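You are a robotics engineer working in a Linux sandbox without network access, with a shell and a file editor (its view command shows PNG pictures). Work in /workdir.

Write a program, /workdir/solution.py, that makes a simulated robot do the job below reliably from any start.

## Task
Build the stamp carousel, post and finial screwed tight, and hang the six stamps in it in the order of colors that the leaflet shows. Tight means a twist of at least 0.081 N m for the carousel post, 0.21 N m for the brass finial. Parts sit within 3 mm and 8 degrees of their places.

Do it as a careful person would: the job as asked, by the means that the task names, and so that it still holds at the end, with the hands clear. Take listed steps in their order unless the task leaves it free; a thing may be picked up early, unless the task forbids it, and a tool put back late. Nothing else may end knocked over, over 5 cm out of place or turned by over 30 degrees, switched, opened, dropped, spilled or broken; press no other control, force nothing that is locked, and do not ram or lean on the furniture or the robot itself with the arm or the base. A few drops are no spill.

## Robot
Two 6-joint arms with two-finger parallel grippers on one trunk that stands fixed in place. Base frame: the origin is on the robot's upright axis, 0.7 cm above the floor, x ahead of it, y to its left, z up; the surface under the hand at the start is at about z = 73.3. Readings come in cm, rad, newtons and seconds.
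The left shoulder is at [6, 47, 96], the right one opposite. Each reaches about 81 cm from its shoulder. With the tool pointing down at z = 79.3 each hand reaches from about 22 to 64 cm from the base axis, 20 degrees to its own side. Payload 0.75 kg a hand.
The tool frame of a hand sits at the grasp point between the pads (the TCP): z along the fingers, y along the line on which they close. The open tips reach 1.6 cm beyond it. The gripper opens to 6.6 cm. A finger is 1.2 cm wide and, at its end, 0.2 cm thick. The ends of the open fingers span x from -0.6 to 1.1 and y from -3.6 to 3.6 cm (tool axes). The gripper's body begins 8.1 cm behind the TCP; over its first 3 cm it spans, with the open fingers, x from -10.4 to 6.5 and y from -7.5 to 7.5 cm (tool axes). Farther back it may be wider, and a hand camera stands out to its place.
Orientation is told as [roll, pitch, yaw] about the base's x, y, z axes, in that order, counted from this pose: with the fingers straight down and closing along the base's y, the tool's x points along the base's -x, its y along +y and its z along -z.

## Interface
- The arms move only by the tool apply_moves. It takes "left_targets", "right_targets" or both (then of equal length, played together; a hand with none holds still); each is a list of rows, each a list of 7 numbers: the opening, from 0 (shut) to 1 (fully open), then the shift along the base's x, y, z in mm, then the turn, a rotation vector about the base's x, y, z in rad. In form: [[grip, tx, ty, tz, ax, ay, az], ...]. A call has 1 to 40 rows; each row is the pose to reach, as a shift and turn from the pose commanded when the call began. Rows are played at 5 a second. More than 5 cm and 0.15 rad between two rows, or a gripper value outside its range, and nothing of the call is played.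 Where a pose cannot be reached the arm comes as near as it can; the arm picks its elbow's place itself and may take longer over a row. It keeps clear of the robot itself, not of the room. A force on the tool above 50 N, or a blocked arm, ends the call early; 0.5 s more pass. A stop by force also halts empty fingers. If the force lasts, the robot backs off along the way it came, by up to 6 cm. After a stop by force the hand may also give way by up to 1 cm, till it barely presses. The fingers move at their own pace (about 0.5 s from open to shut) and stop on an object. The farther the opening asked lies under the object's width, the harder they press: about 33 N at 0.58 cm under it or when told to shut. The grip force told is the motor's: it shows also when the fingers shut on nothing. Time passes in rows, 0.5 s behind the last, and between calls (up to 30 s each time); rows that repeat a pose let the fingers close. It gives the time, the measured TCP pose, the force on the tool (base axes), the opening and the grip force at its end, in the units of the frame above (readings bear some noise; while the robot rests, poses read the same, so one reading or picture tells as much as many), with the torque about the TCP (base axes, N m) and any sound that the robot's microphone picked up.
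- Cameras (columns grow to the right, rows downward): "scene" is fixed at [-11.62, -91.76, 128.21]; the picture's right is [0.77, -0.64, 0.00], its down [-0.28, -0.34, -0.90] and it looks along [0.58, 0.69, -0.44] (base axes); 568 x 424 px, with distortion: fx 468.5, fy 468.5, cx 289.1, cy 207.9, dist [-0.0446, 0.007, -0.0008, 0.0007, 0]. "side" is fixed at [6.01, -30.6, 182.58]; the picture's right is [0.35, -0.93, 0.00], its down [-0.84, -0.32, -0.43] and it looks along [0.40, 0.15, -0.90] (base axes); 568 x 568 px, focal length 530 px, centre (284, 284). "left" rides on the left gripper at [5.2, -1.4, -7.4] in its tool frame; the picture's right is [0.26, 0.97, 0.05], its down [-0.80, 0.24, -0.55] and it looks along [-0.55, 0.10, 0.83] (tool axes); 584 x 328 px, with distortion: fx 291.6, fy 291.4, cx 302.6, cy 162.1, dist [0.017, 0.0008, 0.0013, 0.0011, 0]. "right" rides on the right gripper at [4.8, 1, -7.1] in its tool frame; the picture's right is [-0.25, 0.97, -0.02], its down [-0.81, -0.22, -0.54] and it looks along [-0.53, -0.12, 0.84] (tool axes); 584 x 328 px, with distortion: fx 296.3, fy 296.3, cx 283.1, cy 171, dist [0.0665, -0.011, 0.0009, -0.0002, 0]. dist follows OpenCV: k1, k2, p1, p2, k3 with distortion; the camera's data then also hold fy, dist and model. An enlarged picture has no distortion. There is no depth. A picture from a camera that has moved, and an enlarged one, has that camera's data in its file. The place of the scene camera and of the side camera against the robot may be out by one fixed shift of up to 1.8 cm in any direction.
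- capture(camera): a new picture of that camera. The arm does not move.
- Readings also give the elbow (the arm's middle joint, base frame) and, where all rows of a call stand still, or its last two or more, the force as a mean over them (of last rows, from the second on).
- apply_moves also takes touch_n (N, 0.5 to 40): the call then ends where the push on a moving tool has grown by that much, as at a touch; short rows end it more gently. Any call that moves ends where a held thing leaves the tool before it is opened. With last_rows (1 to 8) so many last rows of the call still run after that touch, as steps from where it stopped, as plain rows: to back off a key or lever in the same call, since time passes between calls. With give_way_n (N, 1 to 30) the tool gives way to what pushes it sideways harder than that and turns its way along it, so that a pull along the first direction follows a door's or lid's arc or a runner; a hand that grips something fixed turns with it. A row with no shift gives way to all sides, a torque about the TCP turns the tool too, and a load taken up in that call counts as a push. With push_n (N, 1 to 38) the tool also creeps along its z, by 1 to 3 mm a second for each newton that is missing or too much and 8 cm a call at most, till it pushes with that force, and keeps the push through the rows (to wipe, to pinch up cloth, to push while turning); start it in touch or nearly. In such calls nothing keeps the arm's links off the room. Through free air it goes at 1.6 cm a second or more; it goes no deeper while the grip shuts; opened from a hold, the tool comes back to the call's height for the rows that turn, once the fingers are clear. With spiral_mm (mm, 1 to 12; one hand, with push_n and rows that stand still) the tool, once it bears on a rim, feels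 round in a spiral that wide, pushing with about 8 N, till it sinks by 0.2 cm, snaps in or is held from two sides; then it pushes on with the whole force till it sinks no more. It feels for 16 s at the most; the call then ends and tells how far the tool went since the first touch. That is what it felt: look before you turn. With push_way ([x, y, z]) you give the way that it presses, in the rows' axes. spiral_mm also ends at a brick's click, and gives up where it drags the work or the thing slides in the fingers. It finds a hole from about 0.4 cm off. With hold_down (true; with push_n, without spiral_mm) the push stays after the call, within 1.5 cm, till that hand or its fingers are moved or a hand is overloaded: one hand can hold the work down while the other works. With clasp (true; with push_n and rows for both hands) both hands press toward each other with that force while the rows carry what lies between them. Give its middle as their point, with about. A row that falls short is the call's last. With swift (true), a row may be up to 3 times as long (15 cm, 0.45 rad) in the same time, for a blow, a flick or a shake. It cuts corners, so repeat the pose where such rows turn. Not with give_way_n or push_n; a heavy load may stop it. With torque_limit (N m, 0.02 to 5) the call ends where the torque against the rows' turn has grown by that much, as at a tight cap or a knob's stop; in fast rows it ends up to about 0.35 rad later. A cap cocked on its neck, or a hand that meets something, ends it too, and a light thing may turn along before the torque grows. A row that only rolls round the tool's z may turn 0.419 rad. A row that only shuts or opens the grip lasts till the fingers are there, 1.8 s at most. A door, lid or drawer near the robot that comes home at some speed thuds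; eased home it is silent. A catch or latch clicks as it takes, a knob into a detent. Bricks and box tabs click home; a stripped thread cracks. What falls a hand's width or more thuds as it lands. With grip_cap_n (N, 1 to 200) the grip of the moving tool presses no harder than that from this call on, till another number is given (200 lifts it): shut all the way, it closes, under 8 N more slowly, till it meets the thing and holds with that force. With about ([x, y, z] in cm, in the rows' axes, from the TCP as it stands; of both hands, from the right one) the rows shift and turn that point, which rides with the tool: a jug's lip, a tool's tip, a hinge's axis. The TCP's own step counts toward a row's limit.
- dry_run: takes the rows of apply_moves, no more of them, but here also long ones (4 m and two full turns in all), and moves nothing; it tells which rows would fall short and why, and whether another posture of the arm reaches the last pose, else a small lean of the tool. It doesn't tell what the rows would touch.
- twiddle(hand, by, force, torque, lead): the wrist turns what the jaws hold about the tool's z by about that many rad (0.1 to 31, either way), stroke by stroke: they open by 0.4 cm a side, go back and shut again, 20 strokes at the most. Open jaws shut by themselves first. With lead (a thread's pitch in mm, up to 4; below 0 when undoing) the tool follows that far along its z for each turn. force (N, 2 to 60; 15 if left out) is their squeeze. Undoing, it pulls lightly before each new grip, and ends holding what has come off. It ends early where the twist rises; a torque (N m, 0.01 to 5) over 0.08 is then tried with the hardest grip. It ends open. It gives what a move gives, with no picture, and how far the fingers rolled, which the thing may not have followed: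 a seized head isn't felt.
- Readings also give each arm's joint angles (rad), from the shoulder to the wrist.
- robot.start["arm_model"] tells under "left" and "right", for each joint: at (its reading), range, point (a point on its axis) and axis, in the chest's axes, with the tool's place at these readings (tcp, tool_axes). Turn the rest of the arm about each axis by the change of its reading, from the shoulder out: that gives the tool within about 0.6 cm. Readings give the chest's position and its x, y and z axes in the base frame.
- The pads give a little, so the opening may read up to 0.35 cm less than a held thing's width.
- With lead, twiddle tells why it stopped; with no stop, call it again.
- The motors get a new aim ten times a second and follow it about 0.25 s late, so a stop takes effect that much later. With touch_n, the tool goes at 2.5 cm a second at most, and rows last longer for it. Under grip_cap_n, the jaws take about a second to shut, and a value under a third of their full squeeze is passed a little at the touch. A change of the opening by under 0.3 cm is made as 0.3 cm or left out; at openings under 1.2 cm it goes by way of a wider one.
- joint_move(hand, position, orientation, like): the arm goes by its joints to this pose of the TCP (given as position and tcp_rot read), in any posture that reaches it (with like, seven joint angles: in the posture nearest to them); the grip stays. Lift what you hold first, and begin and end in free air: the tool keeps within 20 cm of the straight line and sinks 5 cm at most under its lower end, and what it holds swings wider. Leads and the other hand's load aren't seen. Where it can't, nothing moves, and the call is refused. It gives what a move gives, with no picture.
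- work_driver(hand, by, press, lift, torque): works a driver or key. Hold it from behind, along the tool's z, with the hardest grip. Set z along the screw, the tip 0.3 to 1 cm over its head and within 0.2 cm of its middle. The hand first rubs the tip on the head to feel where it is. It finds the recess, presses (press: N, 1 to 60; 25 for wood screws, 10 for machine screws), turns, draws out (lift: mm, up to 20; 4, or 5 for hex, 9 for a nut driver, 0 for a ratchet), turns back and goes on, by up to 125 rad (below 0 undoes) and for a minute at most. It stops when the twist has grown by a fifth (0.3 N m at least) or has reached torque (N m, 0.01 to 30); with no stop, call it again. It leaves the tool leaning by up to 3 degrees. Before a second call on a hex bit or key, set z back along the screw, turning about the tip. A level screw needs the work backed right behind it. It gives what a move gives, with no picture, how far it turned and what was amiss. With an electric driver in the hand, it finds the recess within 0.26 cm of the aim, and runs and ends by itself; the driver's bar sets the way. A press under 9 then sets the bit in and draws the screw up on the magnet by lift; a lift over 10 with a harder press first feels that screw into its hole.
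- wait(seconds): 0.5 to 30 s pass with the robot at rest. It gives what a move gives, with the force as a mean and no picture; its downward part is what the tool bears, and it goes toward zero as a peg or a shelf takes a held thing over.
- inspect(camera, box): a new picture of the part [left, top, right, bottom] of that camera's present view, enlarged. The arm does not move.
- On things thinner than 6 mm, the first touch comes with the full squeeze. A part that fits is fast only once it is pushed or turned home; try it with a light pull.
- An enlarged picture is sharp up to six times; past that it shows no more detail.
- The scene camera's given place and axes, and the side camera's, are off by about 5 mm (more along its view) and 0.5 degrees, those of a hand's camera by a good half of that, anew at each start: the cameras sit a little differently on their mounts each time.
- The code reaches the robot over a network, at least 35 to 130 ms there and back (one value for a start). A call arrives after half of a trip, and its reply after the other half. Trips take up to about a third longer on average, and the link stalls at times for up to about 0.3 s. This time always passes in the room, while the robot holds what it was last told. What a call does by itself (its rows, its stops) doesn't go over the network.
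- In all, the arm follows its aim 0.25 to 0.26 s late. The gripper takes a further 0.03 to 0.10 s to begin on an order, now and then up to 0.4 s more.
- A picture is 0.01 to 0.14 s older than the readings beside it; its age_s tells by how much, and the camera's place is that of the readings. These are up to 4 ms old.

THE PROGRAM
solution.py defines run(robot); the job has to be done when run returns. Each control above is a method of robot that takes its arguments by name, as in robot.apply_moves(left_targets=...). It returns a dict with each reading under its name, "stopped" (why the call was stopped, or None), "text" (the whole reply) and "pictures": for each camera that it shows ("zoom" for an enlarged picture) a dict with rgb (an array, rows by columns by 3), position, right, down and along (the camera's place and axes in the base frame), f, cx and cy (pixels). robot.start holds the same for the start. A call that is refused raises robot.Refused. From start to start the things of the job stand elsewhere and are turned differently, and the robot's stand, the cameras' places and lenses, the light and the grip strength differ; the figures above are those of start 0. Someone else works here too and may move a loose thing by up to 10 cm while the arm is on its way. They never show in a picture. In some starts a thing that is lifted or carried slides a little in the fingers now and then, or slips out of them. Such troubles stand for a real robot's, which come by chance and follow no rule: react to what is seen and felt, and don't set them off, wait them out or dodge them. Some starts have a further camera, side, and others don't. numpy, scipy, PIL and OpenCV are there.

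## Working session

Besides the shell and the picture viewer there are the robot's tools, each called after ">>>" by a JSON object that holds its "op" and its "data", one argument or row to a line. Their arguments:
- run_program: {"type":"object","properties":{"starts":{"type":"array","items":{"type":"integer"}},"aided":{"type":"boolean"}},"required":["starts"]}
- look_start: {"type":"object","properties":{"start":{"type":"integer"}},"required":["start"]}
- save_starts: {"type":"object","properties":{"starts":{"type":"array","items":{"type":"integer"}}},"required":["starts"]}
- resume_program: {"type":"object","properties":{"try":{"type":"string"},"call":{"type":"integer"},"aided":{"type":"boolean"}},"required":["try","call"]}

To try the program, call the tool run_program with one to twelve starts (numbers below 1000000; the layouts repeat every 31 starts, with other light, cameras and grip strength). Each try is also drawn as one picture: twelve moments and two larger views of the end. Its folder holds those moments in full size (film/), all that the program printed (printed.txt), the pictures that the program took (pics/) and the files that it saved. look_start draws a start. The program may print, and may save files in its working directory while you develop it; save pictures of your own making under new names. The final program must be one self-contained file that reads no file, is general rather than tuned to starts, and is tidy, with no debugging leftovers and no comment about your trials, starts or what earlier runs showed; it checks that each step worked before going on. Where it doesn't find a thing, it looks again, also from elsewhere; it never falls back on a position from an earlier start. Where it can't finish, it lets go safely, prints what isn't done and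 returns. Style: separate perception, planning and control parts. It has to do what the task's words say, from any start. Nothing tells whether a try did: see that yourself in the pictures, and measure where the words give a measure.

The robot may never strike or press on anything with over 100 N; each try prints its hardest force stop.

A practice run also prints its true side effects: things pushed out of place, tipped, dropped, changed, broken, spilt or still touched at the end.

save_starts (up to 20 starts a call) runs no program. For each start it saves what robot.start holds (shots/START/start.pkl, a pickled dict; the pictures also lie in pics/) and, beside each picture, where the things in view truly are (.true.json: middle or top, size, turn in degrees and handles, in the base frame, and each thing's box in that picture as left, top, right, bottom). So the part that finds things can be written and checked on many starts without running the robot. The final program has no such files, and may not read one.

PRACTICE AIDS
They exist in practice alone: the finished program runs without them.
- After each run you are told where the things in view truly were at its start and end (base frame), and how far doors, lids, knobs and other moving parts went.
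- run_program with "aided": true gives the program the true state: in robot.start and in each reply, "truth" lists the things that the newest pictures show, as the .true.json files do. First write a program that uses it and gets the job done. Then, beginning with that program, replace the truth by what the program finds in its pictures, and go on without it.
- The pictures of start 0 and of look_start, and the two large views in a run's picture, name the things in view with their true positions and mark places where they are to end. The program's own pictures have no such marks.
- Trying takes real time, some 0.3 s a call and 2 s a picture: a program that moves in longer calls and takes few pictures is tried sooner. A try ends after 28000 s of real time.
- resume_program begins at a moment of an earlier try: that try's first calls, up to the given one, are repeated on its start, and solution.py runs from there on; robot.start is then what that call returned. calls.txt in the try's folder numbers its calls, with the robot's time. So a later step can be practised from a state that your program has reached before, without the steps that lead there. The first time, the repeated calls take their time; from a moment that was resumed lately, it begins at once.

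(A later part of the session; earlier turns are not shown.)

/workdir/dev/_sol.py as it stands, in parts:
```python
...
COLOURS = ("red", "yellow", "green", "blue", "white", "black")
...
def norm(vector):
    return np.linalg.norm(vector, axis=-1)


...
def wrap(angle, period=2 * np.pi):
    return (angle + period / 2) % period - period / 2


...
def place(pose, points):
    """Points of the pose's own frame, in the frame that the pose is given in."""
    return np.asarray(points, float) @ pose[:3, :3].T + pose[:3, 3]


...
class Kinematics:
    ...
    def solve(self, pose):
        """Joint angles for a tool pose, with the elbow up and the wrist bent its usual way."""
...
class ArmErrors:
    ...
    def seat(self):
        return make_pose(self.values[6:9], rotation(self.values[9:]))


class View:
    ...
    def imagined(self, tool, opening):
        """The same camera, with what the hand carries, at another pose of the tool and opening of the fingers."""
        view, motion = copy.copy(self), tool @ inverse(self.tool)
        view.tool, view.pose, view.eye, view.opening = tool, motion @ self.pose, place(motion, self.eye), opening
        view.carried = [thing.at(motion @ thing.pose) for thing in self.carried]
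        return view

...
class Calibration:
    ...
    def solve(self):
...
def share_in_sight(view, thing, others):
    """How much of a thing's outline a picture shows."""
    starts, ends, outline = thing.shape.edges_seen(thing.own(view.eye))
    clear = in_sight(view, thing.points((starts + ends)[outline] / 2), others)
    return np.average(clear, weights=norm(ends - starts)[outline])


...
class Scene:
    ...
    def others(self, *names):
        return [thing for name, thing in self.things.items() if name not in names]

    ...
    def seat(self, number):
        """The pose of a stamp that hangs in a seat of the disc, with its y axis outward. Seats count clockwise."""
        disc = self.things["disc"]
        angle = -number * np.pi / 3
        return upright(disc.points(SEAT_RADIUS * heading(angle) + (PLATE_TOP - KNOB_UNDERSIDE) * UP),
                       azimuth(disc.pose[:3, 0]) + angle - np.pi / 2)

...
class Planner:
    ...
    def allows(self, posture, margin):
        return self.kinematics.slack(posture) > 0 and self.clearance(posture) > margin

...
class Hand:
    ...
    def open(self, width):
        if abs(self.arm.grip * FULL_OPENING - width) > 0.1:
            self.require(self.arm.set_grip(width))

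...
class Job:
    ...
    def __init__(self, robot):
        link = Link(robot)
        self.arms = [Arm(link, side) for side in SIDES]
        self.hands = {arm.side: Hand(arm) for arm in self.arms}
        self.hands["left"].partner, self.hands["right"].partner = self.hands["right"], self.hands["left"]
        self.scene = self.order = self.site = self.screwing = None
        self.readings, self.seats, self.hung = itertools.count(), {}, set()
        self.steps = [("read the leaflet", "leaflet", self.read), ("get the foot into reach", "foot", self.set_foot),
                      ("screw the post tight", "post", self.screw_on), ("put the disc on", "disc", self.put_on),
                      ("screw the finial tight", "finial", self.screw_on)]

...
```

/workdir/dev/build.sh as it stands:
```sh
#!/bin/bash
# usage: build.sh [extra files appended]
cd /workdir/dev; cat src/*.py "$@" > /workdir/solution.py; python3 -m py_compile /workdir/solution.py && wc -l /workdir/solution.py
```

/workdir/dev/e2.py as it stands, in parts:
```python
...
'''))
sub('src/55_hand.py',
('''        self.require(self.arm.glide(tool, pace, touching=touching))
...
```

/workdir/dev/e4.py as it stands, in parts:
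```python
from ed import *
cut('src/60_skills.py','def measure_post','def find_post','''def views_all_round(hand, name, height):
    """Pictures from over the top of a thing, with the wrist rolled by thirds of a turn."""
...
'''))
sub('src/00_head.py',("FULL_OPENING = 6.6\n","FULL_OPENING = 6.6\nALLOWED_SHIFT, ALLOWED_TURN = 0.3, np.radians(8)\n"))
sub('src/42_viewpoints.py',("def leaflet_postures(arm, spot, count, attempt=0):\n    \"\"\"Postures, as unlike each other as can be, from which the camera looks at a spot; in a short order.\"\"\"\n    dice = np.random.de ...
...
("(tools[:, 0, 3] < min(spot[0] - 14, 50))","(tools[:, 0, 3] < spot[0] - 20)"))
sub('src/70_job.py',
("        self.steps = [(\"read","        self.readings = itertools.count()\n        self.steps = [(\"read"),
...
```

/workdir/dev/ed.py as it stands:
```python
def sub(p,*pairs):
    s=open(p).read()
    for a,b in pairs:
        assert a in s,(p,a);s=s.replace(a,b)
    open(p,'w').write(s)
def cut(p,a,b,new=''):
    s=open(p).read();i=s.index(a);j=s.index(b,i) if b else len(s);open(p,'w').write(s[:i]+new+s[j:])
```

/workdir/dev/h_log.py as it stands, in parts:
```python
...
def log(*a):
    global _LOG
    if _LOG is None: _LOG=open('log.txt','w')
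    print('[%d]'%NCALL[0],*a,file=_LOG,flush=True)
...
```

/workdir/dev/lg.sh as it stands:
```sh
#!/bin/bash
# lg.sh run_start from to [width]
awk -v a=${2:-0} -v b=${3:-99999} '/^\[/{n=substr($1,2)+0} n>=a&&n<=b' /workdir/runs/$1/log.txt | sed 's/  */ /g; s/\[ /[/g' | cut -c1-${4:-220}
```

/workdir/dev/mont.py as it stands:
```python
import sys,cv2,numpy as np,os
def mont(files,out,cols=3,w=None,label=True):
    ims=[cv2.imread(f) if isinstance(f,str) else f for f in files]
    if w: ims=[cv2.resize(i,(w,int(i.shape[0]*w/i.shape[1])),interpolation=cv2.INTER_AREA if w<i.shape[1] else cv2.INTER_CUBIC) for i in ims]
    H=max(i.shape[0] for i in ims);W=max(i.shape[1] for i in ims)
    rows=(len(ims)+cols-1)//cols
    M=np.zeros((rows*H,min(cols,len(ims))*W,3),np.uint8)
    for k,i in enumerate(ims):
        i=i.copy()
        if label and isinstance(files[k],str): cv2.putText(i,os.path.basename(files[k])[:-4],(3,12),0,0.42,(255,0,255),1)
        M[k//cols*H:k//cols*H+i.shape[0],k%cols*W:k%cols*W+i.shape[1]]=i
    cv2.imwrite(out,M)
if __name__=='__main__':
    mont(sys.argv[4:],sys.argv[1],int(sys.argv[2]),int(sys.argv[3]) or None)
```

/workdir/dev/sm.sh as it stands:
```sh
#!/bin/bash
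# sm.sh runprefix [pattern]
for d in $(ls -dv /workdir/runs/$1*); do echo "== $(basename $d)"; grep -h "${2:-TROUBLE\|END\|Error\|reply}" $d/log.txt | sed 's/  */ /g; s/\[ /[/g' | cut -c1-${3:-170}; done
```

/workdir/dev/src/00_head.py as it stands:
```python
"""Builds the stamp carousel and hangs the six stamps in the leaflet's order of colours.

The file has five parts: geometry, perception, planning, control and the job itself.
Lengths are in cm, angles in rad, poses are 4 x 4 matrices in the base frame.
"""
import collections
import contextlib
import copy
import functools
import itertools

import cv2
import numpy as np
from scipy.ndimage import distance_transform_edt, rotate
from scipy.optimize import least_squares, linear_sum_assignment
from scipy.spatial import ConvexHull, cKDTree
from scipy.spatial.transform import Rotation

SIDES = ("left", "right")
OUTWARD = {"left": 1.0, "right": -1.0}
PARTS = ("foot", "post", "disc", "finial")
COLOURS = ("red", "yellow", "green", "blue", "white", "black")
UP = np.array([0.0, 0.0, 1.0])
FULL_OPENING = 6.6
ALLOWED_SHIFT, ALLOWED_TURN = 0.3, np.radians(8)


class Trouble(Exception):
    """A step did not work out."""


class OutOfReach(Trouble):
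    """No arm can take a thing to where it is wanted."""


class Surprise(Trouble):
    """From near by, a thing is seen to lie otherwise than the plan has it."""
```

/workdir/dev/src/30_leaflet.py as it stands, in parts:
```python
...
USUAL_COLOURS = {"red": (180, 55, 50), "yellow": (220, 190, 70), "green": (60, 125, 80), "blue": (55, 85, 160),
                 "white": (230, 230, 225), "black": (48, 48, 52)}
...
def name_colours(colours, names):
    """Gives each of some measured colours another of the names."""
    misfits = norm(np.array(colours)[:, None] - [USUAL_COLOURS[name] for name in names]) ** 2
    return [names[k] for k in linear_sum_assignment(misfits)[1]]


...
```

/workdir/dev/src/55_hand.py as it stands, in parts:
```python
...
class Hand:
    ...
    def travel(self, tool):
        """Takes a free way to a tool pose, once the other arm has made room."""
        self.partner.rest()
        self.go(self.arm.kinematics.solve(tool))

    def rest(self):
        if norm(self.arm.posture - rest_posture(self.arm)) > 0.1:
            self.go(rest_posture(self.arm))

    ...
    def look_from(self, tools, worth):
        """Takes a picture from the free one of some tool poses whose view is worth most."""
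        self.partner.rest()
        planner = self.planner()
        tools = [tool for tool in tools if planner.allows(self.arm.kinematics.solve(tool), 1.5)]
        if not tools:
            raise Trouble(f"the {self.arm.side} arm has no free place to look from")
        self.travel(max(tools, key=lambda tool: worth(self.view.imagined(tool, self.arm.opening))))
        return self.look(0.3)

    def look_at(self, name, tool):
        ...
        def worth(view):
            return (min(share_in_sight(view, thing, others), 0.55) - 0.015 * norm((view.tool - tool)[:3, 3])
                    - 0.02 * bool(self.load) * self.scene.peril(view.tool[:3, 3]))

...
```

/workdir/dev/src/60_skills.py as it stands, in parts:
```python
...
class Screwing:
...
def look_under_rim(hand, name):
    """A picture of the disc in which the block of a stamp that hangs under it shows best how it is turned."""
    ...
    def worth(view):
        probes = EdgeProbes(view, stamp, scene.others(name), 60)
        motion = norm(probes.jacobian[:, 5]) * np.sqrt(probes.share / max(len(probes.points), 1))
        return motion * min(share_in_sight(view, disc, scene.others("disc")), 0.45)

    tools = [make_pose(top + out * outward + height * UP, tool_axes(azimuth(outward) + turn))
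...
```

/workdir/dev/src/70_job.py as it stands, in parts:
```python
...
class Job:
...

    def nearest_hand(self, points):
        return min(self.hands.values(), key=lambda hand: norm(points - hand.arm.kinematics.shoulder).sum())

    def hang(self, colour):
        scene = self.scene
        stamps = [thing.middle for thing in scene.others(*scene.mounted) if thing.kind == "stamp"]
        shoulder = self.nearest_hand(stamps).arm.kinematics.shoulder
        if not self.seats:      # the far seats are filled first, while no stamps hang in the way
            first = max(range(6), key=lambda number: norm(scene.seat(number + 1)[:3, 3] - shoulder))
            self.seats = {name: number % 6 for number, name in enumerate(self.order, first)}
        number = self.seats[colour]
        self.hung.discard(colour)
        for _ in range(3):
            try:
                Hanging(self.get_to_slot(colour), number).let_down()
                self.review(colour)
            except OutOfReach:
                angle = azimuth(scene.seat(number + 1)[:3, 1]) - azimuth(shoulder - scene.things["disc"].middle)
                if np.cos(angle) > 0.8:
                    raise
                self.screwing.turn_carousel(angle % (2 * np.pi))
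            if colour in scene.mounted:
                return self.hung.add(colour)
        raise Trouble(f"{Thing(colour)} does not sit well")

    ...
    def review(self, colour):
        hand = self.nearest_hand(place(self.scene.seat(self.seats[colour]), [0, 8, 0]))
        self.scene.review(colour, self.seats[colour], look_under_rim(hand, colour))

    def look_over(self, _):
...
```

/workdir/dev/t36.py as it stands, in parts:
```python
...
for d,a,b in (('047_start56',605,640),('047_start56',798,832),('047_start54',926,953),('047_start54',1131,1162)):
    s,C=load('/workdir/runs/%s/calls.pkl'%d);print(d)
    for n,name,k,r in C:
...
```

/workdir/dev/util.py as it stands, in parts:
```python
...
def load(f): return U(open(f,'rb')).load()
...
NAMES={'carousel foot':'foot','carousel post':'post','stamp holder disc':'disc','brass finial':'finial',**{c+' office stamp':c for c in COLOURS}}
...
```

```bash
cd /workdir/dev && python3 - <<'EOF'
from ed import *
sub('src/00_head.py',('''class Surprise(Trouble):''','''class OutOfSight(Trouble):
    """An arm has no place from which its camera would see a thing."""


class Surprise(Trouble):'''))
sub('src/55_hand.py',('''        """Takes a picture from the free one of some tool poses whose view is worth most."""
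        self.partner.rest()
        planner = self.planner()
        tools = [tool for tool in tools if planner.allows(self.arm.kinematics.solve(tool), 1.5)]
        if not tools:
            raise Trouble(f"the {self.arm.side} arm has no free place to look from")
        self.travel(max(tools, key=lambda tool: worth(self.view.imagined(tool, self.arm.opening))))
''','''        """Takes a picture from the free one of some tool poses whose view is worth most, and more than nothing."""
        self.partner.rest()
        planner = self.planner()
        tools = [tool for tool in tools if planner.allows(self.arm.kinematics.solve(tool), 1.5)]
        worths = [worth(self.view.imagined(tool, self.arm.opening)) for tool in tools]
        if max(worths, default=0) <= 0:
            raise OutOfSight(f"the {self.arm.side} arm has no good place to look from")
        self.travel(tools[np.argmax(worths)])
'''),('''            return (min(share_in_sight(view, thing, others), 0.55) - 0.015 * norm((view.tool - tool)[:3, 3])
''','''            share = share_in_sight(view, thing, others)
            return ((share > 0.06) + min(share, 0.55) - 0.015 * norm((view.tool - tool)[:3, 3])
'''))
sub('src/60_skills.py',('''scene.others("disc")), 0.45)
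''','''scene.others("disc")), 0.45) - 1.5
'''))
sub('src/70_job.py',('''    def nearest_hand(self, points):
        return min(self.hands.values(), key=lambda hand: norm(points - hand.arm.kinematics.shoulder).sum())
''','''    def hands_near(self, points):
        return sorted(self.hands.values(), key=lambda hand: norm(points - hand.arm.kinematics.shoulder).sum())
'''),('self.nearest_hand(stamps)','self.hands_near(stamps)[0]'),
('''        hand = self.nearest_hand(place(self.scene.seat(self.seats[colour]), [0, 8, 0]))
        self.scene.review(colour, self.seats[colour], look_under_rim(hand, colour))
''','''        for hand in self.hands_near(place(self.scene.seat(self.seats[colour]), [0, 8, 0])):
            with contextlib.suppress(OutOfSight):
                return self.scene.review(colour, self.seats[colour], look_under_rim(hand, colour))
'''))
EOF
./lg.sh 047_start54 509 527 150 | awk '/fit q/{k=$1 $5; if(s[k]++>1)next}1'; ./lg.sh 047_start64 635 637 150 | tail -3; ./lg.sh 047_start61 181 184 150 | tail -3; cat src/30_leaflet.py
```

```text
[509] move err [0.2 0. 0.2] right p[53.87 -51.73 80.66] lean[15.93 28.12] F[12.3 -3.8 -8. ] M[-0.19 -0.22 -0.25] w4.21 g0
[509] HOP finial right tilt 0 cost 2.0 [47.1 -9.85 88.87] True
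[510] go right [-0.03 0.67 1.4 0.01 1.07 -0.04] [0.2 0.8 1.2]
[512] fit q0.79 s1.0 finial p[55.57 -48.52 73.58] lean[-0.19 -0.29] yaw45 s0.995 d [-0.8 0.4 -0. ] vsT [-1 -6 1] Tyaw 65 tilt 0
[512] fit q0.71 s1.0 finial p[55.45 -48.41 73.63] lean[8.78 -7.61] yaw45 s0.995 d [0.3 -0.1 0.3] vsT [-1 -6 1] Tyaw 65 tilt 0
[513] move err [-0.3 0.4 1.3] right p[55.65 -48.51 78.61] lean[0.27 0.22] F[3.4 -0.7 4.7] M[0.09 0.35 0. ] w4.21 g0
[514] move err [-1.2 0.5 -0.1] right p[55.57 -48.48 75.48] lean[-0.01 0.24] F[-3.4 0.5 4. ] M[-0.06 0.32 0.09] w4.21 g0
[516] fit q0.75 s2.0 finial p[55.52 -48.48 73.73] lean[-0.19 -0.29] yaw45 s0.995 d [-0.5 0.5 1.5] vsT [-2 -6 2] Tyaw 65 tilt 0
[516] fit q0.56 s2.0 finial p[55.41 -48.3 73.82] lean[4.98 -11.62] yaw46 s0.995 d [-0.2 -0.2 0.7] vsT [-2 -6 3] Tyaw 65 tilt 0
[517] settle True 1 [-0.1 -0.3 -0.8]
[518] shut -0.04 right p[55.64 -48.49 75.56] lean[-0.13 0.24] F[-16.1 0.3 2.9] M[-0.09 -0.16 0.09] w2.71 g34
[519] move err [-0.2 -0.5 -1.1] right p[55.62 -48.54 80.45] lean[-0.36 0.08] F[-0.2 0. -8.6] M[-0.11 -0.35 0.02] w2.71 g33
[521] fit q0.72 s0.9 finial p[55.54 -48.52 78.61] lean[0.93 -0.53] yaw46 s0.995 d [0.7 0.1 -0.2] vsT [-1 -5 1] Tyaw 65 tilt 0
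[521] fit q0.66 s0.9 finial p[55.27 -48.34 78.84] lean[11.12 -10.46] yaw46 s0.995 d [-0.9 0.2 2. ] vsT [-2 -5 3] Tyaw 65 tilt 0
[521] in hand [0.05 0.01 0.9 ] [-0.5 -0.4 -57.3] w 2.71
[523] go right [0.74 0.78 0.73 -0. 1.63 -2.4 ] [1.6 -1.1 0.2]
[525] fit q0.68 s0.9 finial p[47.31 -9.96 92.95] lean[0.68 1.01] yaw-135 s0.995 d [0.3 -0.2 0.7] vsT [6 -5 3] Tyaw -116 tilt 0
[525] fit q0.69 s0.8 finial p[47.5 -10.14 93.12] lean[-6.41 11.34] yaw-132 s0.995 d [0.7 -0. 1.5] vsT [7 -5 5] Tyaw -116 tilt 0
[525] in hand [0.2 0.06 0.69] [30.5 19.2 -44.5] w 2.71
[525] fit q0.66 s0.5 disc p[47.45 -9.77 86.73] lean[0. 0.] yaw61 s0.995 d [3.5 0.8 1.4] vsT [6 -5 3] Tyaw 1 tilt 0
[525] fit q0.36 s0.5 disc p[47.44 -9.77 86.73] lean[0. 0.] yaw38 s0.995 d [-0. 0. 0.] vsT [6 -5 3] Tyaw 1 tilt 0
[525] TROUBLE the finial sits askew in the fingers
[637] fit q0.02 s1.0 yellow p[38.57 15.18 74.77] lean[-55.33 14.66] yaw-105 s0.955 d [-7.1 3.3 -1.1] vsT [14 94 0] Tyaw -83 tilt 87
[637] fit q0.19 s0.9 yellow p[37.95 14.77 74.65] lean[-55.39 7.66] yaw-97 s0.955 d [-13.4 -4.7 3.2] vsT [8 86 5] Tyaw -83 tilt 87
[637] TROUBLE the yellow stamp is not where it was seen
[181] shut -0.13 right p[39.78 -20.81 84.7 ] lean[0.41 -0.02] F[2.2 1.4 7.2] M[0.03 0.25 -0.03] w1.60 g33
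[182] move err [-0.9 -0.7 -1.8] right p[39.69 -20.87 89.53] lean[0.05 -0.23] F[-1.7 -1.5 -9.8] M[0.22 -0.25 0. ] w0.65 g33
[184] TROUBLE the post is not in the fingers
# ======================================================================================
# Perception: the leaflet
# ======================================================================================

USUAL_COLOURS = {"red": (180, 55, 50), "yellow": (220, 190, 70), "green": (60, 125, 80), "blue": (55, 85, 160),
                 "white": (230, 230, 225), "black": (48, 48, 52)}


def laid_flat(view, grid, others=()):
    """A picture's colours on a grid of points, and where on the grid they are in sight."""
    coarse = grid[1::3, 1::3]
    clear = in_sight(view, coarse.reshape(-1, 3), others).reshape(coarse.shape[:2]).astype(np.uint8)
    clear = cv2.resize(cv2.erode(clear, np.ones((3, 3))), grid.shape[1::-1]) > 0
    return sample(view.rgb, view.project(grid)).astype(np.float32), clear


def masked_median(images, masks):
    """The median, cell by cell, of those images whose mask is set; zero where none is."""
    ranked = np.sort(np.where(masks[..., None], images, np.inf), axis=0)
    median = np.take_along_axis(ranked, (masks.sum(axis=0) // 2)[None, ..., None], axis=0)[0]
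    return np.where(np.isfinite(median), median, 0).astype(np.float32)


def peaks(scores, spacing, count):
    """The rows and columns of the highest local maxima."""
    tops = np.argwhere(scores == cv2.dilate(scores, np.ones((2 * spacing + 1,) * 2)))
    return tops[np.argsort(-scores[tuple(tops.T)])[:count]]


def dark_rounds(image, inner, outer):
    """How much darker than all round at the outer radius an image is within the inner one, in every direction."""
    light = cv2.GaussianBlur(np.log(image.max(axis=2) + 10), (0, 0), inner / 8)

    def ring(radius):
        return np.array([cv2.warpAffine(light, np.column_stack([np.eye(2), radius * way]), light.shape[::-1],
                                        borderMode=cv2.BORDER_REPLICATE) for way in circle(24)])

    return np.percentile(ring(outer) - np.maximum(ring(inner), ring(inner / 2)), 35, axis=0).astype(np.float32)


def name_colours(colours, names):
    """Gives each of some measured colours another of the names."""
    misfits = norm(np.array(colours)[:, None] - [USUAL_COLOURS[name] for name in names]) ** 2
    return [names[k] for k in linear_sum_assignment(misfits)[1]]


def read_leaflet(calibration):
    """The colours in the order of the steps, clockwise in the last panel's view from above, and the leaflet's body."""
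    sheet = Sheet(calibration.point, calibration.normal, (64, 44), 8)
    flats = [laid_flat(view, sheet.grid()) for view in calibration.views]
    image = masked_median(*map(np.array, zip(*flats)))
    scores = dark_rounds(image, 4.0 * sheet.density, 5.2 * sheet.density)
    rounds = [(column, row) for row, column in peaks(scores, 20, 4) if scores[row, column] > 0.4]
    smooth = cv2.GaussianBlur(image, (0, 0), 1.5)
    for middle in sorted(rounds, reverse=True):
        paper = np.median(sample(smooth, middle + 5.0 * sheet.density * circle(24)), axis=0)
        knobs = sample(smooth, middle + 3.5 * sheet.density * np.roll(circle(6), 2, axis=0)) * 255 / (paper + 1)
        order = name_colours(knobs, COLOURS)
        if norm(knobs - [USUAL_COLOURS[name] for name in order]).max() < 80:
            right, upward, normal = sheet.pose[:3, :3].T
            corner = sheet.points(middle) - 36.1 * right + 8.1 * upward
            return order, Thing("leaflet", 1.0, make_pose(corner, np.c_[upward, normal, right]))
    raise Trouble("the leaflet's order of colours cannot be read")
```

```bash
cd /workdir/dev && python3 - <<'EOF'
from ed import *
sub('src/30_leaflet.py',('''def name_colours(colours, names):
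    """Gives each of some measured colours another of the names."""
    misfits = norm(np.array(colours)[:, None] - [USUAL_COLOURS[name] for name in names]) ** 2
    return [names[k] for k in linear_sum_assignment(misfits)[1]]
''','''def name_colours(colours):
    """Gives each of six measured colours another name."""
    misfits = norm(colours[:, None] - [USUAL_COLOURS[name] for name in COLOURS]) ** 2
    return [COLOURS[k] for k in linear_sum_assignment(misfits)[1]]
'''),('name_colours(knobs, COLOURS)','name_colours(knobs)'))
EOF
grep -n "name_colours" src/*.py; ./build.sh h_log.py h2.py; ls ../runs | cut -c1-3 | uniq -c | tr '\n' ' '; du -sh ../runs/047_start53
```

```text
src/30_leaflet.py:41:def name_colours(colours):
src/30_leaflet.py:58:        order = name_colours(knobs)
2695 /workdir/solution.py
      3 010       2 011       1 012       1 013       1 014       1 015       1 016       1 017       1 018      12 019      12 020       1 021       1 022       1 023       4 024       4 025       1 026       6 027       4 028       2 029       6 030       4 031       1 032       6 033       8 034       8 035       1 036       1 037       8 038       1 039       1 040      10 041       1 042       6 043      12 045       6 046      12 047 267M	../runs/047_start53
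```

>>> {"op": "run_program", "data": {
  "starts": [85,87,65,66,67,68,69,70,71,72,73,74],
  "aided": true
}}

```text
start 85: the program ran to its end; ended at 1621 s after 1053 calls; force stops 0; side effects: none; picture: runs/048_start85/film.png
truly, at the start (base frame, cm): carousel foot middle [52.6, -2.7, 75.1], turned -118.0 degrees; stamp holder disc middle [67.0, -38.0, 74.9], turned -25.0 degrees; red office stamp middle [40.7, 21.7, 76.9], turned -107.0 degrees; yellow office stamp middle [55.5, 42.0, 77.5], turned 161.0 degrees; green office stamp middle [53.4, 15.7, 76.9], turned -102.0 degrees; blue office stamp middle [46.2, 41.5, 77.5], turned -124.0 degrees; white office stamp middle [54.0, 24.1, 77.5], turned -52.0 degrees; black office stamp middle [62.7, 40.8, 77.5], turned -70.0 degrees; carousel post middle [50.0, -25.1, 80.5], turned -73.0 degrees; brass finial middle [69.6, -22.1, 75.1], turned 19.0 degrees; stamp board middle [56.6, 30.9, 73.8], turned -85.0 degrees
truly, at the end (base frame, cm): carousel foot middle [47.0, -11.0, 75.1], turned -122.0 degrees; stamp holder disc middle [47.0, -11.0, 87.2], turned -4.0 degrees; red office stamp middle [44.1, -15.3, 85.8], turned -34.0 degrees; yellow office stamp middle [49.2, -15.7, 85.8], turned -155.0 degrees; green office stamp middle [52.2, -11.4, 85.8], turned -95.0 degrees; blue office stamp middle [49.9, -6.7, 85.8], turned -36.0 degrees; white office stamp middle [44.8, -6.3, 85.8], turned -152.0 degrees; black office stamp middle [41.8, -10.6, 85.8], turned -95.0 degrees; carousel post middle [47.0, -11.0, 82.3], turned 91.0 degrees; brass finial middle [47.0, -11.0, 89.0], turned 155.0 degrees; stamp board middle [56.6, 31.0, 73.8], turned -85.0 degrees; carousel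 board middle [58.6, -31.3, 74.3], turned -89.0 degrees
Trouble the foot is not where it was seen
left: [] worst mm/yaw/tilt [0.8 2.  0. ] order [1 1 1 1 1]

start 87: the program ran to its end; ended at 1274 s after 864 calls; force stops 0; side effects: none; picture: runs/048_start87/film.png
truly, at the start (base frame, cm): carousel foot middle [53.0, -9.1, 74.7], turned -156.0 degrees; stamp holder disc middle [51.1, -30.2, 74.6], turned 89.0 degrees; red office stamp middle [61.3, 29.2, 77.1], turned -170.0 degrees; yellow office stamp middle [47.5, 29.8, 77.1], turned -61.0 degrees; green office stamp middle [55.9, 26.7, 77.1], turned 8.0 degrees; blue office stamp middle [62.7, 10.1, 77.1], turned 120.0 degrees; white office stamp middle [44.1, 9.7, 77.1], turned -160.0 degrees; black office stamp middle [56.6, 10.0, 77.1], turned -141.0 degrees; carousel post middle [34.5, -35.1, 80.3], turned -106.0 degrees; brass finial middle [53.3, -50.6, 74.8], turned -166.0 degrees; stamp board middle [52.7, 19.8, 73.4], turned -90.0 degrees
truly, at the end (base frame, cm): carousel foot middle [38.7, -9.3, 74.7], turned -178.0 degrees; stamp holder disc middle [38.7, -9.4, 87.1], turned 107.0 degrees; red office stamp middle [35.1, -13.2, 85.6], turned 139.0 degrees; yellow office stamp middle [40.2, -14.4, 85.6], turned -163.0 degrees; green office stamp middle [43.9, -10.5, 85.6], turned 77.0 degrees; blue office stamp middle [42.3, -5.4, 85.6], turned 137.0 degrees; white office stamp middle [37.1, -4.2, 85.6], turned -161.0 degrees; black office stamp middle [33.5, -8.2, 85.6], turned -103.0 degrees; carousel post middle [38.7, -9.3, 82.1], turned -63.0 degrees; brass finial middle [38.7, -9.3, 89.0], turned -22.0 degrees; carousel board middle [45.2, -43.0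, 73.9], turned -81.0 degrees
left: [] worst mm/yaw/tilt [1.6 2.  0. ] order [1 1 1 1 1]

start 65: the program ran to its end; ended at 1226 s after 812 calls; force stops 0; side effects: none; picture: runs/048_start65/film.png
truly, at the start (base frame, cm): carousel foot middle [45.2, -14.6, 76.0], turned 91.0 degrees; stamp holder disc middle [49.4, -38.9, 75.9], turned 87.0 degrees; red office stamp middle [30.3, 7.6, 77.9], turned 56.0 degrees; yellow office stamp middle [56.4, 9.7, 77.9], turned 8.0 degrees; green office stamp middle [36.7, 21.9, 78.5], turned 84.0 degrees; blue office stamp middle [35.5, 27.9, 78.5], turned 104.0 degrees; white office stamp middle [38.6, 34.5, 78.5], turned 36.0 degrees; black office stamp middle [55.7, 26.2, 77.9], turned -58.0 degrees; carousel post middle [34.7, -34.2, 81.6], turned -174.0 degrees; brass finial middle [32.8, -27.6, 76.1], turned -54.0 degrees; stamp board middle [40.8, 25.0, 74.7], turned -87.0 degrees; carousel leaflet middle [71.9, -6.8, 87.7], turned -87.0 degrees; carousel board middle [42.2, -41.5, 75.2], turned -96.0 degrees
truly, at the end (base frame, cm): carousel foot middle [33.1, -8.4, 76.0], turned 75.0 degrees; stamp holder disc middle [33.1, -8.4, 88.4], turned 118.0 degrees; red office stamp middle [30.3, -13.0, 86.9], turned -32.0 degrees; yellow office stamp middle [35.5, -13.1, 86.9], turned 27.0 degrees; green office stamp middle [38.4, -8.7, 86.9], turned -93.0 degrees; blue office stamp middle [35.9, -4.0, 86.9], turned 149.0 degrees; white office stamp middle [30.6, -3.8, 86.9], turned 27.0 degrees; black office stamp middle [27.8, -8.2, 86.9], turned -94.0 degrees; carousel post middle [33.1, -8.4, 83.4], turned -86.0 degrees; brass finial middle [33.1, -8.4, 90.2], turned 148.0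 degrees; carousel board middle [42.2, -41.5, 75.2], turned -96.0 degrees; stamp board middle [40.8, 25.0, 74.7], turned -87.0 degrees
left: [] worst mm/yaw/tilt [1.2 2.  0. ] order [1 1 1 1 1]

start 66: the program ran to its end; ended at 1221 s after 806 calls; force stops 0; side effects: none; picture: runs/048_start66/film.png
truly, at the start (base frame, cm): carousel foot middle [46.1, -9.4, 76.1], turned 108.0 degrees; stamp holder disc middle [46.1, -43.6, 75.9], turned 42.0 degrees; white office stamp middle [49.8, 17.0, 78.5], turned 34.0 degrees; yellow office stamp middle [30.0, 26.6, 78.5], turned -141.0 degrees; green office stamp middle [42.1, 11.6, 78.5], turned -73.0 degrees; blue office stamp middle [48.5, 26.6, 78.5], turned 177.0 degrees; red office stamp middle [42.7, 19.1, 78.5], turned -30.0 degrees; black office stamp middle [27.9, 19.5, 78.5], turned -1.0 degrees; carousel post middle [32.1, -32.2, 81.5], turned 63.0 degrees; brass finial middle [34.9, -39.9, 76.1], turned -29.0 degrees; stamp board middle [39.4, 22.0, 74.8], turned -50.0 degrees; carousel board middle [38.9, -42.8, 75.3], turned -101.0 degrees; carousel leaflet middle [69.4, -7.9, 87.8], turned -89.0 degrees
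truly, at the end (base frame, cm): carousel foot middle [31.4, -6.0, 76.1], turned 88.0 degrees; stamp holder disc middle [31.4, -6.0, 88.2], turned 86.0 degrees; white office stamp middle [31.0, -11.1, 86.7], turned -4.0 degrees; yellow office stamp middle [35.7, -8.8, 86.7], turned 57.0 degrees; green office stamp middle [36.0, -3.6, 86.7], turned -62.0 degrees; blue office stamp middle [31.7, -0.8, 86.7], turned 176.0 degrees; red office stamp middle [27.1, -3.1, 86.7], turned -124.0 degrees; black office stamp middle [26.7, -8.2, 86.7], turned 114.0 degrees; carousel post middle [31.4, -6.0, 83.3], turned 127.0 degrees; brass finial middle [31.4, -6.0, 90.0], turned 11.0 degrees; carousel board middle [38.9, -42.8, 75.3], turned -101.0 degrees; stamp board middle [39.4, 22.0, 74.8], turned -49.0 degrees
left: [] worst mm/yaw/tilt [1.4 2.  0. ] order [1 1 1 1 1]

start 67: the program ran to its end; ended at 1271 s after 846 calls; force stops 0; side effects: none; picture: runs/048_start67/film.png
truly, at the start (base frame, cm): carousel foot middle [46.9, -15.6, 76.4], turned 84.0 degrees; stamp holder disc middle [55.7, -47.9, 76.2], turned 174.0 degrees; red office stamp middle [56.0, 7.4, 78.2], turned -15.0 degrees; yellow office stamp middle [32.9, 8.4, 78.8], turned -173.0 degrees; green office stamp middle [45.7, 9.6, 78.8], turned 113.0 degrees; blue office stamp middle [28.4, 21.9, 76.0], turned -77.0 degrees; white office stamp middle [44.7, 15.0, 78.8], turned -136.0 degrees; black office stamp middle [42.1, -2.7, 76.0], turned 0.0 degrees; carousel post middle [39.0, -37.0, 82.0], turned 51.0 degrees; brass finial middle [42.9, -35.2, 76.4], turned -43.0 degrees; stamp board middle [42.8, 12.7, 75.1], turned -91.0 degrees; carousel board middle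 [47.6, -44.5, 75.5], turned -84.0 degrees; carousel leaflet middle [73.2, -19.3, 88.0], turned -90.0 degrees
truly, at the end (base frame, cm): carousel foot middle [35.4, -13.0, 76.4], turned 69.0 degrees; stamp holder disc middle [35.4, -13.0, 88.9], turned -153.0 degrees; red office stamp middle [30.6, -15.5, 87.4], turned -63.0 degrees; yellow office stamp middle [35.1, -18.4, 87.4], turned 177.0 degrees; green office stamp middle [39.9, -15.9, 87.4], turned 58.0 degrees; blue office stamp middle [40.2, -10.6, 87.4], turned -61.0 degrees; white office stamp middle [35.6, -7.7, 87.4], turned 178.0 degrees; black office stamp middle [30.9, -10.2, 87.4], turned 58.0 degrees; carousel post middle [35.4, -13.0, 83.9], turned 44.0 degrees; brass finial middle [35.4, -13.0, 90.8], turned -13.0 degrees; carousel board middle [47.5, -44.5, 75.5], turned -84.0 degrees
left: [] worst mm/yaw/tilt [1.2 2.  0. ] order [1 1 1 1 1]

start 68: the program ran to its end; ended at 1384 s after 1026 calls; force stops 0; side effects: none; picture: runs/048_start68/film.png
truly, at the start (base frame, cm): carousel foot middle [43.0, -22.3, 75.6], turned -106.0 degrees; stamp holder disc middle [48.7, -43.3, 75.5], turned 154.0 degrees; red office stamp middle [52.5, 23.5, 77.4], turned 122.0 degrees; yellow office stamp middle [31.2, 8.5, 77.4], turned 121.0 degrees; green office stamp middle [49.8, 16.6, 78.0], turned 138.0 degrees; blue office stamp middle [32.1, 20.1, 78.0], turned -164.0 degrees; white office stamp middle [39.7, 2.6, 78.0], turned 111.0 degrees; black office stamp middle [29.9, 29.3, 77.4], turned -36.0 degrees; carousel post middle [37.6, -41.8, 80.9], turned 67.0 degrees; brass finial middle [43.4, -55.8, 75.7], turned 109.0 degrees; stamp board middle [42.4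, 14.9, 74.4], turned -71.0 degrees; carousel leaflet middle [72.1, -4.8, 87.4], turned -85.0 degrees; carousel board middle [44.3, -50.7, 74.9], turned -83.0 degrees
truly, at the end (base frame, cm): carousel foot middle [34.1, -7.9, 75.6], turned 176.0 degrees; stamp holder disc middle [34.1, -7.9, 87.4], turned 144.0 degrees; red office stamp middle [33.6, -12.9, 86.0], turned 174.0 degrees; yellow office stamp middle [38.1, -10.8, 86.0], turned -125.0 degrees; green office stamp middle [38.6, -5.8, 86.0], turned 114.0 degrees; blue office stamp middle [34.6, -2.9, 86.0], turned 175.0 degrees; white office stamp middle [30.0, -5.0, 86.0], turned -125.0 degrees; black office stamp middle [29.5, -9.9, 86.0], turned 113.0 degrees; carousel post middle [34.1, -7.9, 82.7], turned -64.0 degrees; brass finial middle [34.1, -7.9, 89.1], turned 158.0 degrees; carousel board middle [44.3, -50.7, 74.9], turned -83.0 degrees
left: [] worst mm/yaw/tilt [1. 1. 0.] order [1 1 1 1 1]

start 69: the program ran to its end; ended at 1286 s after 904 calls; force stops 0; side effects: none; picture: runs/048_start69/film.png
truly, at the start (base frame, cm): carousel foot middle [45.1, -2.2, 76.2], turned 99.0 degrees; stamp holder disc middle [47.4, -36.3, 76.0], turned 83.0 degrees; red office stamp middle [36.1, 9.7, 78.6], turned 137.0 degrees; yellow office stamp middle [40.9, 15.3, 78.6], turned 162.0 degrees; green office stamp middle [56.0, 32.1, 77.9], turned -90.0 degrees; blue office stamp middle [47.2, 28.0, 78.6], turned -99.0 degrees; white office stamp middle [42.6, 9.1, 78.6], turned 173.0 degrees; black office stamp middle [28.6, 31.0, 78.6], turned 150.0 degrees; carousel post middle [31.9, -37.1, 81.5], turned 172.0 degrees; brass finial middle [33.2, -53.8, 76.2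], turned -176.0 degrees; stamp board middle [36.6, 19.6, 75.0], turned -91.0 degrees; carousel leaflet middle [69.3, -9.4, 87.9], turned -91.0 degrees; carousel board middle [40.3, -47.1, 75.4], turned -92.0 degrees
truly, at the end (base frame, cm): carousel foot middle [30.3, -6.4, 76.2], turned -122.0 degrees; stamp holder disc middle [30.2, -6.3, 88.0], turned 76.0 degrees; red office stamp middle [29.0, -11.3, 86.6], turned 167.0 degrees; yellow office stamp middle [33.9, -9.8, 86.6], turned -134.0 degrees; green office stamp middle [35.1, -4.9, 86.6], turned -74.0 degrees; blue office stamp middle [31.4, -1.4, 86.6], turned 167.0 degrees; white office stamp middle [26.6, -2.8, 86.6], turned -134.0 degrees; black office stamp middle [25.4, -7.8, 86.6], turned 106.0 degrees; carousel post middle [30.3, -6.4, 83.2], turned 48.0 degrees; brass finial middle [30.3, -6.4, 89.8], turned -19.0 degrees; carousel board middle [40.3, -47.1, 75.4], turned -92.0 degrees; stamp board middle [36.6, 19.6, 75.0], turned -91.0 degrees
Trouble the foot is not where it was seen
left: [] worst mm/yaw/tilt [1.3 1.  0. ] order [1 1 1 1 1]

start 70: the program ran to its end; ended at 1225 s after 819 calls; force stops 0; side effects: none; picture: runs/048_start70/film.png
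truly, at the start (base frame, cm): carousel foot middle [45.3, -6.8, 76.1], turned -94.0 degrees; stamp holder disc middle [51.8, -37.4, 75.7], turned 89.0 degrees; red office stamp middle [57.2, 28.2, 77.8], turned 97.0 degrees; yellow office stamp middle [31.9, 20.9, 77.8], turned -167.0 degrees; green office stamp middle [42.4, 41.0, 77.8], turned 79.0 degrees; blue office stamp middle [42.7, 25.3, 78.3], turned -116.0 degrees; white office stamp middle [44.8, 8.7, 77.8], turned -37.0 degrees; black office stamp middle [51.0, 21.2, 78.3], turned 168.0 degrees; carousel post middle [27.3, -28.6, 81.1], turned -97.0 degrees; brass finial middle [37.3, -29.2, 76.1], turned 49.0 degrees; stamp board middle [45.0, 27.2, 74.9], turned -93.0 degrees; carousel leaflet middle [68.6, -4.9, 87.9], turned -101.0 degrees; carousel board middle [36.7, -37.4, 75.3], turned -92.0 degrees
truly, at the end (base frame, cm): carousel foot middle [32.5, -6.5, 76.1], turned -87.0 degrees; stamp holder disc middle [32.4, -6.5, 87.3], turned 138.0 degrees; red office stamp middle [31.4, -11.3, 86.0], turned -10.0 degrees; yellow office stamp middle [36.0, -9.8, 86.0], turned 50.0 degrees; green office stamp middle [37.0, -5.0, 86.0], turned 109.0 degrees; blue office stamp middle [33.4, -1.7, 86.0], turned 167.0 degrees; white office stamp middle [28.9, -3.3, 86.0], turned -132.0 degrees; black office stamp middle [27.8, -8.0, 86.0], turned 107.0 degrees; carousel post middle [32.5, -6.5, 82.8], turned 122.0 degrees; brass finial middle [32.5, -6.5, 89.0], turned 4.0 degrees; carousel board middle [36.8, -37.4, 75.3], turned -92.0 degrees; stamp board middle [45.1, 27.3, 74.9], turned -93.0 degrees
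left: [] worst mm/yaw/tilt [1. 2. 0.] order [1 1 1 1 1]

start 71: the program ran to its end; ended at 1328 s after 894 calls; force stops 0; side effects: none; picture: runs/048_start71/film.png
truly, at the start (base frame, cm): carousel foot middle [39.7, -8.8, 76.1], turned -50.0 degrees; stamp holder disc middle [51.0, -30.7, 75.8], turned 33.0 degrees; white office stamp middle [42.4, 11.6, 78.0], turned -162.0 degrees; yellow office stamp middle [53.4, 14.5, 78.6], turned 19.0 degrees; green office stamp middle [34.2, 13.1, 78.0], turned -145.0 degrees; blue office stamp middle [37.7, 21.6, 78.0], turned 118.0 degrees; red office stamp middle [68.8, 27.6, 75.7], turned 135.0 degrees; black office stamp middle [60.3, 25.5, 78.6], turned 113.0 degrees; carousel post middle [38.1, -35.4, 81.9], turned 62.0 degrees; brass finial middle [48.1, -48.1, 76.1], turned 104.0 degrees; stamp board middle [54.3, 20.7, 74.7], turned -78.0 degrees
truly, at the end (base frame, cm): carousel foot middle [40.3, -9.4, 76.1], turned -54.0 degrees; stamp holder disc middle [40.4, -9.4, 89.1], turned 56.0 degrees; white office stamp middle [37.2, -14.0, 87.5], turned 146.0 degrees; yellow office stamp middle [42.8, -14.4, 87.5], turned 25.0 degrees; green office stamp middle [45.9, -9.7, 87.5], turned -95.0 degrees; blue office stamp middle [43.4, -4.7, 87.5], turned 146.0 degrees; red office stamp middle [37.9, -4.3, 87.5], turned 27.0 degrees; black office stamp middle [34.8, -9.0, 87.5], turned 86.0 degrees; carousel post middle [40.3, -9.4, 83.9], turned -168.0 degrees; brass finial middle [40.3, -9.4, 91.0], turned 38.0 degrees; carousel board middle [43.2, -45.7, 75.2], turned -96.0 degrees
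Trouble the disc is not where it was seen
left: [] worst mm/yaw/tilt [1.3 1.  0. ] order [1 1 1 1 1]

start 72: the program ran to its end; ended at 1401 s after 1043 calls; force stops 0; side effects: none; picture: runs/048_start72/film.png
truly, at the start (base frame, cm): carousel foot middle [48.2, -6.3, 76.0], turned -5.0 degrees; stamp holder disc middle [43.6, -39.7, 75.8], turned 85.0 degrees; white office stamp middle [43.1, 8.6, 75.6], turned 10.0 degrees; yellow office stamp middle [39.0, 15.1, 78.2], turned -120.0 degrees; green office stamp middle [61.6, 29.5, 77.6], turned -120.0 degrees; blue office stamp middle [62.1, 37.6, 77.6], turned -173.0 degrees; red office stamp middle [31.4, 26.1, 77.6], turned -7.0 degrees; black office stamp middle [62.0, 18.1, 77.6], turned -95.0 degrees; carousel post middle [35.4, -25.0, 80.9], turned 125.0 degrees; brass finial middle [61.1, -32.4, 75.4], turned 68.0 degrees; stamp board middle [47.0, 24.8, 74.8], turned -87.0 degrees
truly, at the end (base frame, cm): carousel foot middle [35.6, -7.1, 76.0], turned -86.0 degrees; stamp holder disc middle [35.6, -7.1, 87.1], turned 102.0 degrees; white office stamp middle [32.0, -10.3, 85.8], turned -49.0 degrees; yellow office stamp middle [36.6, -11.7, 85.8], turned -169.0 degrees; green office stamp middle [40.1, -8.6, 85.8], turned -107.0 degrees; blue office stamp middle [39.2, -3.9, 85.7], turned 132.0 degrees; red office stamp middle [34.6, -2.4, 85.8], turned -168.0 degrees; black office stamp middle [31.0, -5.5, 85.8], turned -109.0 degrees; carousel post middle [35.6, -7.1, 82.6], turned -77.0 degrees; brass finial middle [35.6, -7.1, 88.7], turned 47.0 degrees; carousel board middle [45.1, -32.4, 75.2], turned -90.0 degrees; stamp board middle [46.8, 25.0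, 74.8], turned -88.0 degrees
left: [] worst mm/yaw/tilt [1.6 1.  0. ] order [1 1 1 1 1]

start 73: the program ran to its end; ended at 1481 s after 1052 calls; force stops 0; side effects: none; picture: runs/048_start73/film.png
truly, at the start (base frame, cm): carousel foot middle [52.4, -10.7, 75.3], turned 10.0 degrees; stamp holder disc middle [58.9, -28.1, 75.1], turned 19.0 degrees; red office stamp middle [47.2, 36.5, 77.0], turned -25.0 degrees; yellow office stamp middle [33.6, 13.9, 77.0], turned 124.0 degrees; green office stamp middle [63.3, 15.7, 77.0], turned 73.0 degrees; blue office stamp middle [42.4, 6.0, 74.9], turned 12.0 degrees; white office stamp middle [62.7, 32.5, 77.0], turned 178.0 degrees; black office stamp middle [32.9, 25.6, 77.0], turned 61.0 degrees; carousel post middle [47.4, -26.7, 80.4], turned -142.0 degrees; brass finial middle [45.1, -52.0, 74.7], turned 77.0 degrees; stamp board middle [48.3, 22.3, 74.1], turned -86.0 degrees; carousel board middle [55.3, -35.4, 74.5], turned -81.0 degrees
truly, at the end (base frame, cm): carousel foot middle [39.0, -9.4, 75.3], turned -44.0 degrees; stamp holder disc middle [39.0, -9.4, 86.7], turned 7.0 degrees; red office stamp middle [37.1, -13.9, 85.3], turned -23.0 degrees; yellow office stamp middle [41.9, -13.3, 85.3], turned -142.0 degrees; green office stamp middle [43.8, -8.7, 85.3], turned 98.0 degrees; blue office stamp middle [40.9, -4.8, 85.3], turned -22.0 degrees; white office stamp middle [36.0, -5.5, 85.3], turned -142.0 degrees; black office stamp middle [34.1, -10.0, 85.3], turned -83.0 degrees; carousel post middle [39.0, -9.4, 82.1], turned -128.0 degrees; brass finial middle [39.0, -9.4, 88.3], turned -77.0 degrees; carousel board middle [55.2, -35.5, 74.5], turned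 -81.0 degrees; stamp board middle [48.3, 22.3, 74.1], turned -86.0 degrees
left: [] worst mm/yaw/tilt [1.4 1.  0. ] order [1 1 1 1 1]

start 74: the program ran to its end; ended at 1316 s after 894 calls; force stops 0; side effects: none; picture: runs/048_start74/film.png
truly, at the start (base frame, cm): carousel foot middle [42.3, -21.0, 76.1], turned 20.0 degrees; stamp holder disc middle [53.0, -41.9, 76.0], turned 160.0 degrees; red office stamp middle [43.0, 29.9, 77.8], turned -155.0 degrees; yellow office stamp middle [50.9, 12.0, 78.4], turned 138.0 degrees; green office stamp middle [31.2, 11.7, 77.8], turned -30.0 degrees; blue office stamp middle [60.2, 16.1, 77.8], turned -87.0 degrees; white office stamp middle [59.5, 7.3, 77.8], turned -39.0 degrees; black office stamp middle [31.4, 3.0, 77.8], turned 112.0 degrees; carousel post middle [40.2, -38.8, 81.1], turned -49.0 degrees; brass finial middle [44.0, -53.2, 76.1], turned -47.0 degrees; stamp board middle [46.2, 14.9, 75.0], turned -94.0 degrees; carousel board middle [45.2, -46.7, 75.4], turned -95.0 degrees
truly, at the end (base frame, cm): carousel foot middle [36.2, -10.0, 76.1], turned -1.0 degrees; stamp holder disc middle [36.2, -10.0, 87.3], turned -154.0 degrees; red office stamp middle [35.8, -14.7, 86.0], turned -4.0 degrees; yellow office stamp middle [40.1, -12.7, 86.0], turned -125.0 degrees; green office stamp middle [40.5, -7.9, 86.0], turned -65.0 degrees; blue office stamp middle [36.6, -5.2, 86.0], turned 175.0 degrees; white office stamp middle [32.2, -7.2, 86.0], turned -127.0 degrees; black office stamp middle [31.9, -12.0, 86.0], turned 115.0 degrees; carousel post middle [36.2, -10.0, 82.8], turned 81.0 degrees; brass finial middle [36.2, -10.0, 88.9], turned -147.0 degrees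; carousel board middle [45.2, -46.7, 75.4], turned -95.0 degrees
left: [] worst mm/yaw/tilt [1.4 3.  0. ] order [1 1 1 1 1]
```

```bash
cd /workdir/dev && ./sm.sh 048 "TROUBLE\|Error\|heard\|SITS False" 130 | grep -v "^==" | wc -l; cat > t39.py <<'EOF'
from util import *
import re
for d in sorted(glob.glob('/workdir/runs/04[678]_start*')):
    s,C=load(d+'/calls.pkl');steps={l.split('STEP ')[1].split(' cpu')[0]:int(l[1:l.index(']')]) for l in open(d+'/log.txt') if 'STEP' in l}
    a=steps['put the disc on'];b=min(v for k,v in steps.items() if k.startswith('hang'));f=steps['screw the finial tight']
    R=[]
    for n,name,k,r in C:
        T={NAMES.get(t['name']):t['yaw'] for t in r.get('truth',[])}
        if 'post' in T: R.append((n,T['post']-T.get('foot',np.nan),T.get('finial',np.nan)-T['post']))
    R=np.array(R)
    def at(n,c):
        x=R[(R[:,0]<=n)&np.isfinite(R[:,c])];return x[-1,c]
    p0=at(a,1);seq=[wrap(x-p0,360) for x in R[(R[:,0]>=b),1] if np.isfinite(x)]
    print(d[-11:],'post: before finial %d after finial %d  max %d end %d | finial end %d'%(wrap(at(f,1)-p0,360),wrap(at(b,1)-p0,360),max(seq),seq[-1],wrap(at(1e9,2)-at(b,2),360)))
EOF
python3 t39.py
```

```text
10
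046_start39 post: before finial 0 after finial 0  max 0 end 0 | finial end -1
046_start46 post: before finial 0 after finial 1  max 1 end 1 | finial end 1
046_start49 post: before finial 0 after finial -9  max -8 end -9 | finial end 0
046_start50 post: before finial 0 after finial 1  max 1 end 1 | finial end 0
046_start51 post: before finial 1 after finial 0  max 1 end 0 | finial end 1
046_start52 post: before finial 0 after finial 0  max 1 end 1 | finial end -1
047_start53 post: before finial 0 after finial 0  max 1 end 1 | finial end -1
047_start54 post: before finial 0 after finial -1  max 2 end -1 | finial end -4
047_start55 post: before finial 1 after finial 0  max 0 end 0 | finial end 0
047_start56 post: before finial 0 after finial 0  max 4 end 3 | finial end -9
047_start57 post: before finial 0 after finial -2  max -2 end -2 | finial end 0
047_start58 post: before finial 0 after finial 0  max 0 end 0 | finial end 0
047_start59 post: before finial 0 after finial 0  max 0 end 0 | finial end 0
047_start60 post: before finial 0 after finial -1  max 0 end -1 | finial end 0
047_start61 post: before finial 0 after finial -1  max -1 end -1 | finial end 0
047_start62 post: before finial 0 after finial 0  max 1 end 1 | finial end -1
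047_start63 post: before finial 0 after finial 0  max 0 end 0 | finial end 0
047_start64 post: before finial 0 after finial 0  max 1 end 0 | finial end 0
048_start65 post: before finial 0 after finial 0  max 2 end 2 | finial end -1
048_start66 post: before finial 0 after finial 0  max 5 end 5 | finial end 0
048_start67 post: before finial 0 after finial 0  max 0 end 0 | finial end 0
048_start68 post: before finial 0 after finial -1  max -1 end -1 | finial end 0
048_start69 post: before finial 0 after finial 1  max 1 end 1 | finial end 0
048_start70 post: before finial 0 after finial -1  max 0 end 0 | finial end -1
048_start71 post: before finial 0 after finial -1  max 0 end 0 | finial end -1
048_start72 post: before finial 0 after finial -1  max 0 end 0 | finial end 0
048_start73 post: before finial 0 after finial 0  max 0 end 0 | finial end 0
048_start74 post: before finial 0 after finial 0  max 0 end 0 | finial end 0
048_start85 post: before finial 0 after finial 0  max 2 end 2 | finial end 0
048_start87 post: before finial 0 after finial -4  max -4 end -4 | finial end 0
```

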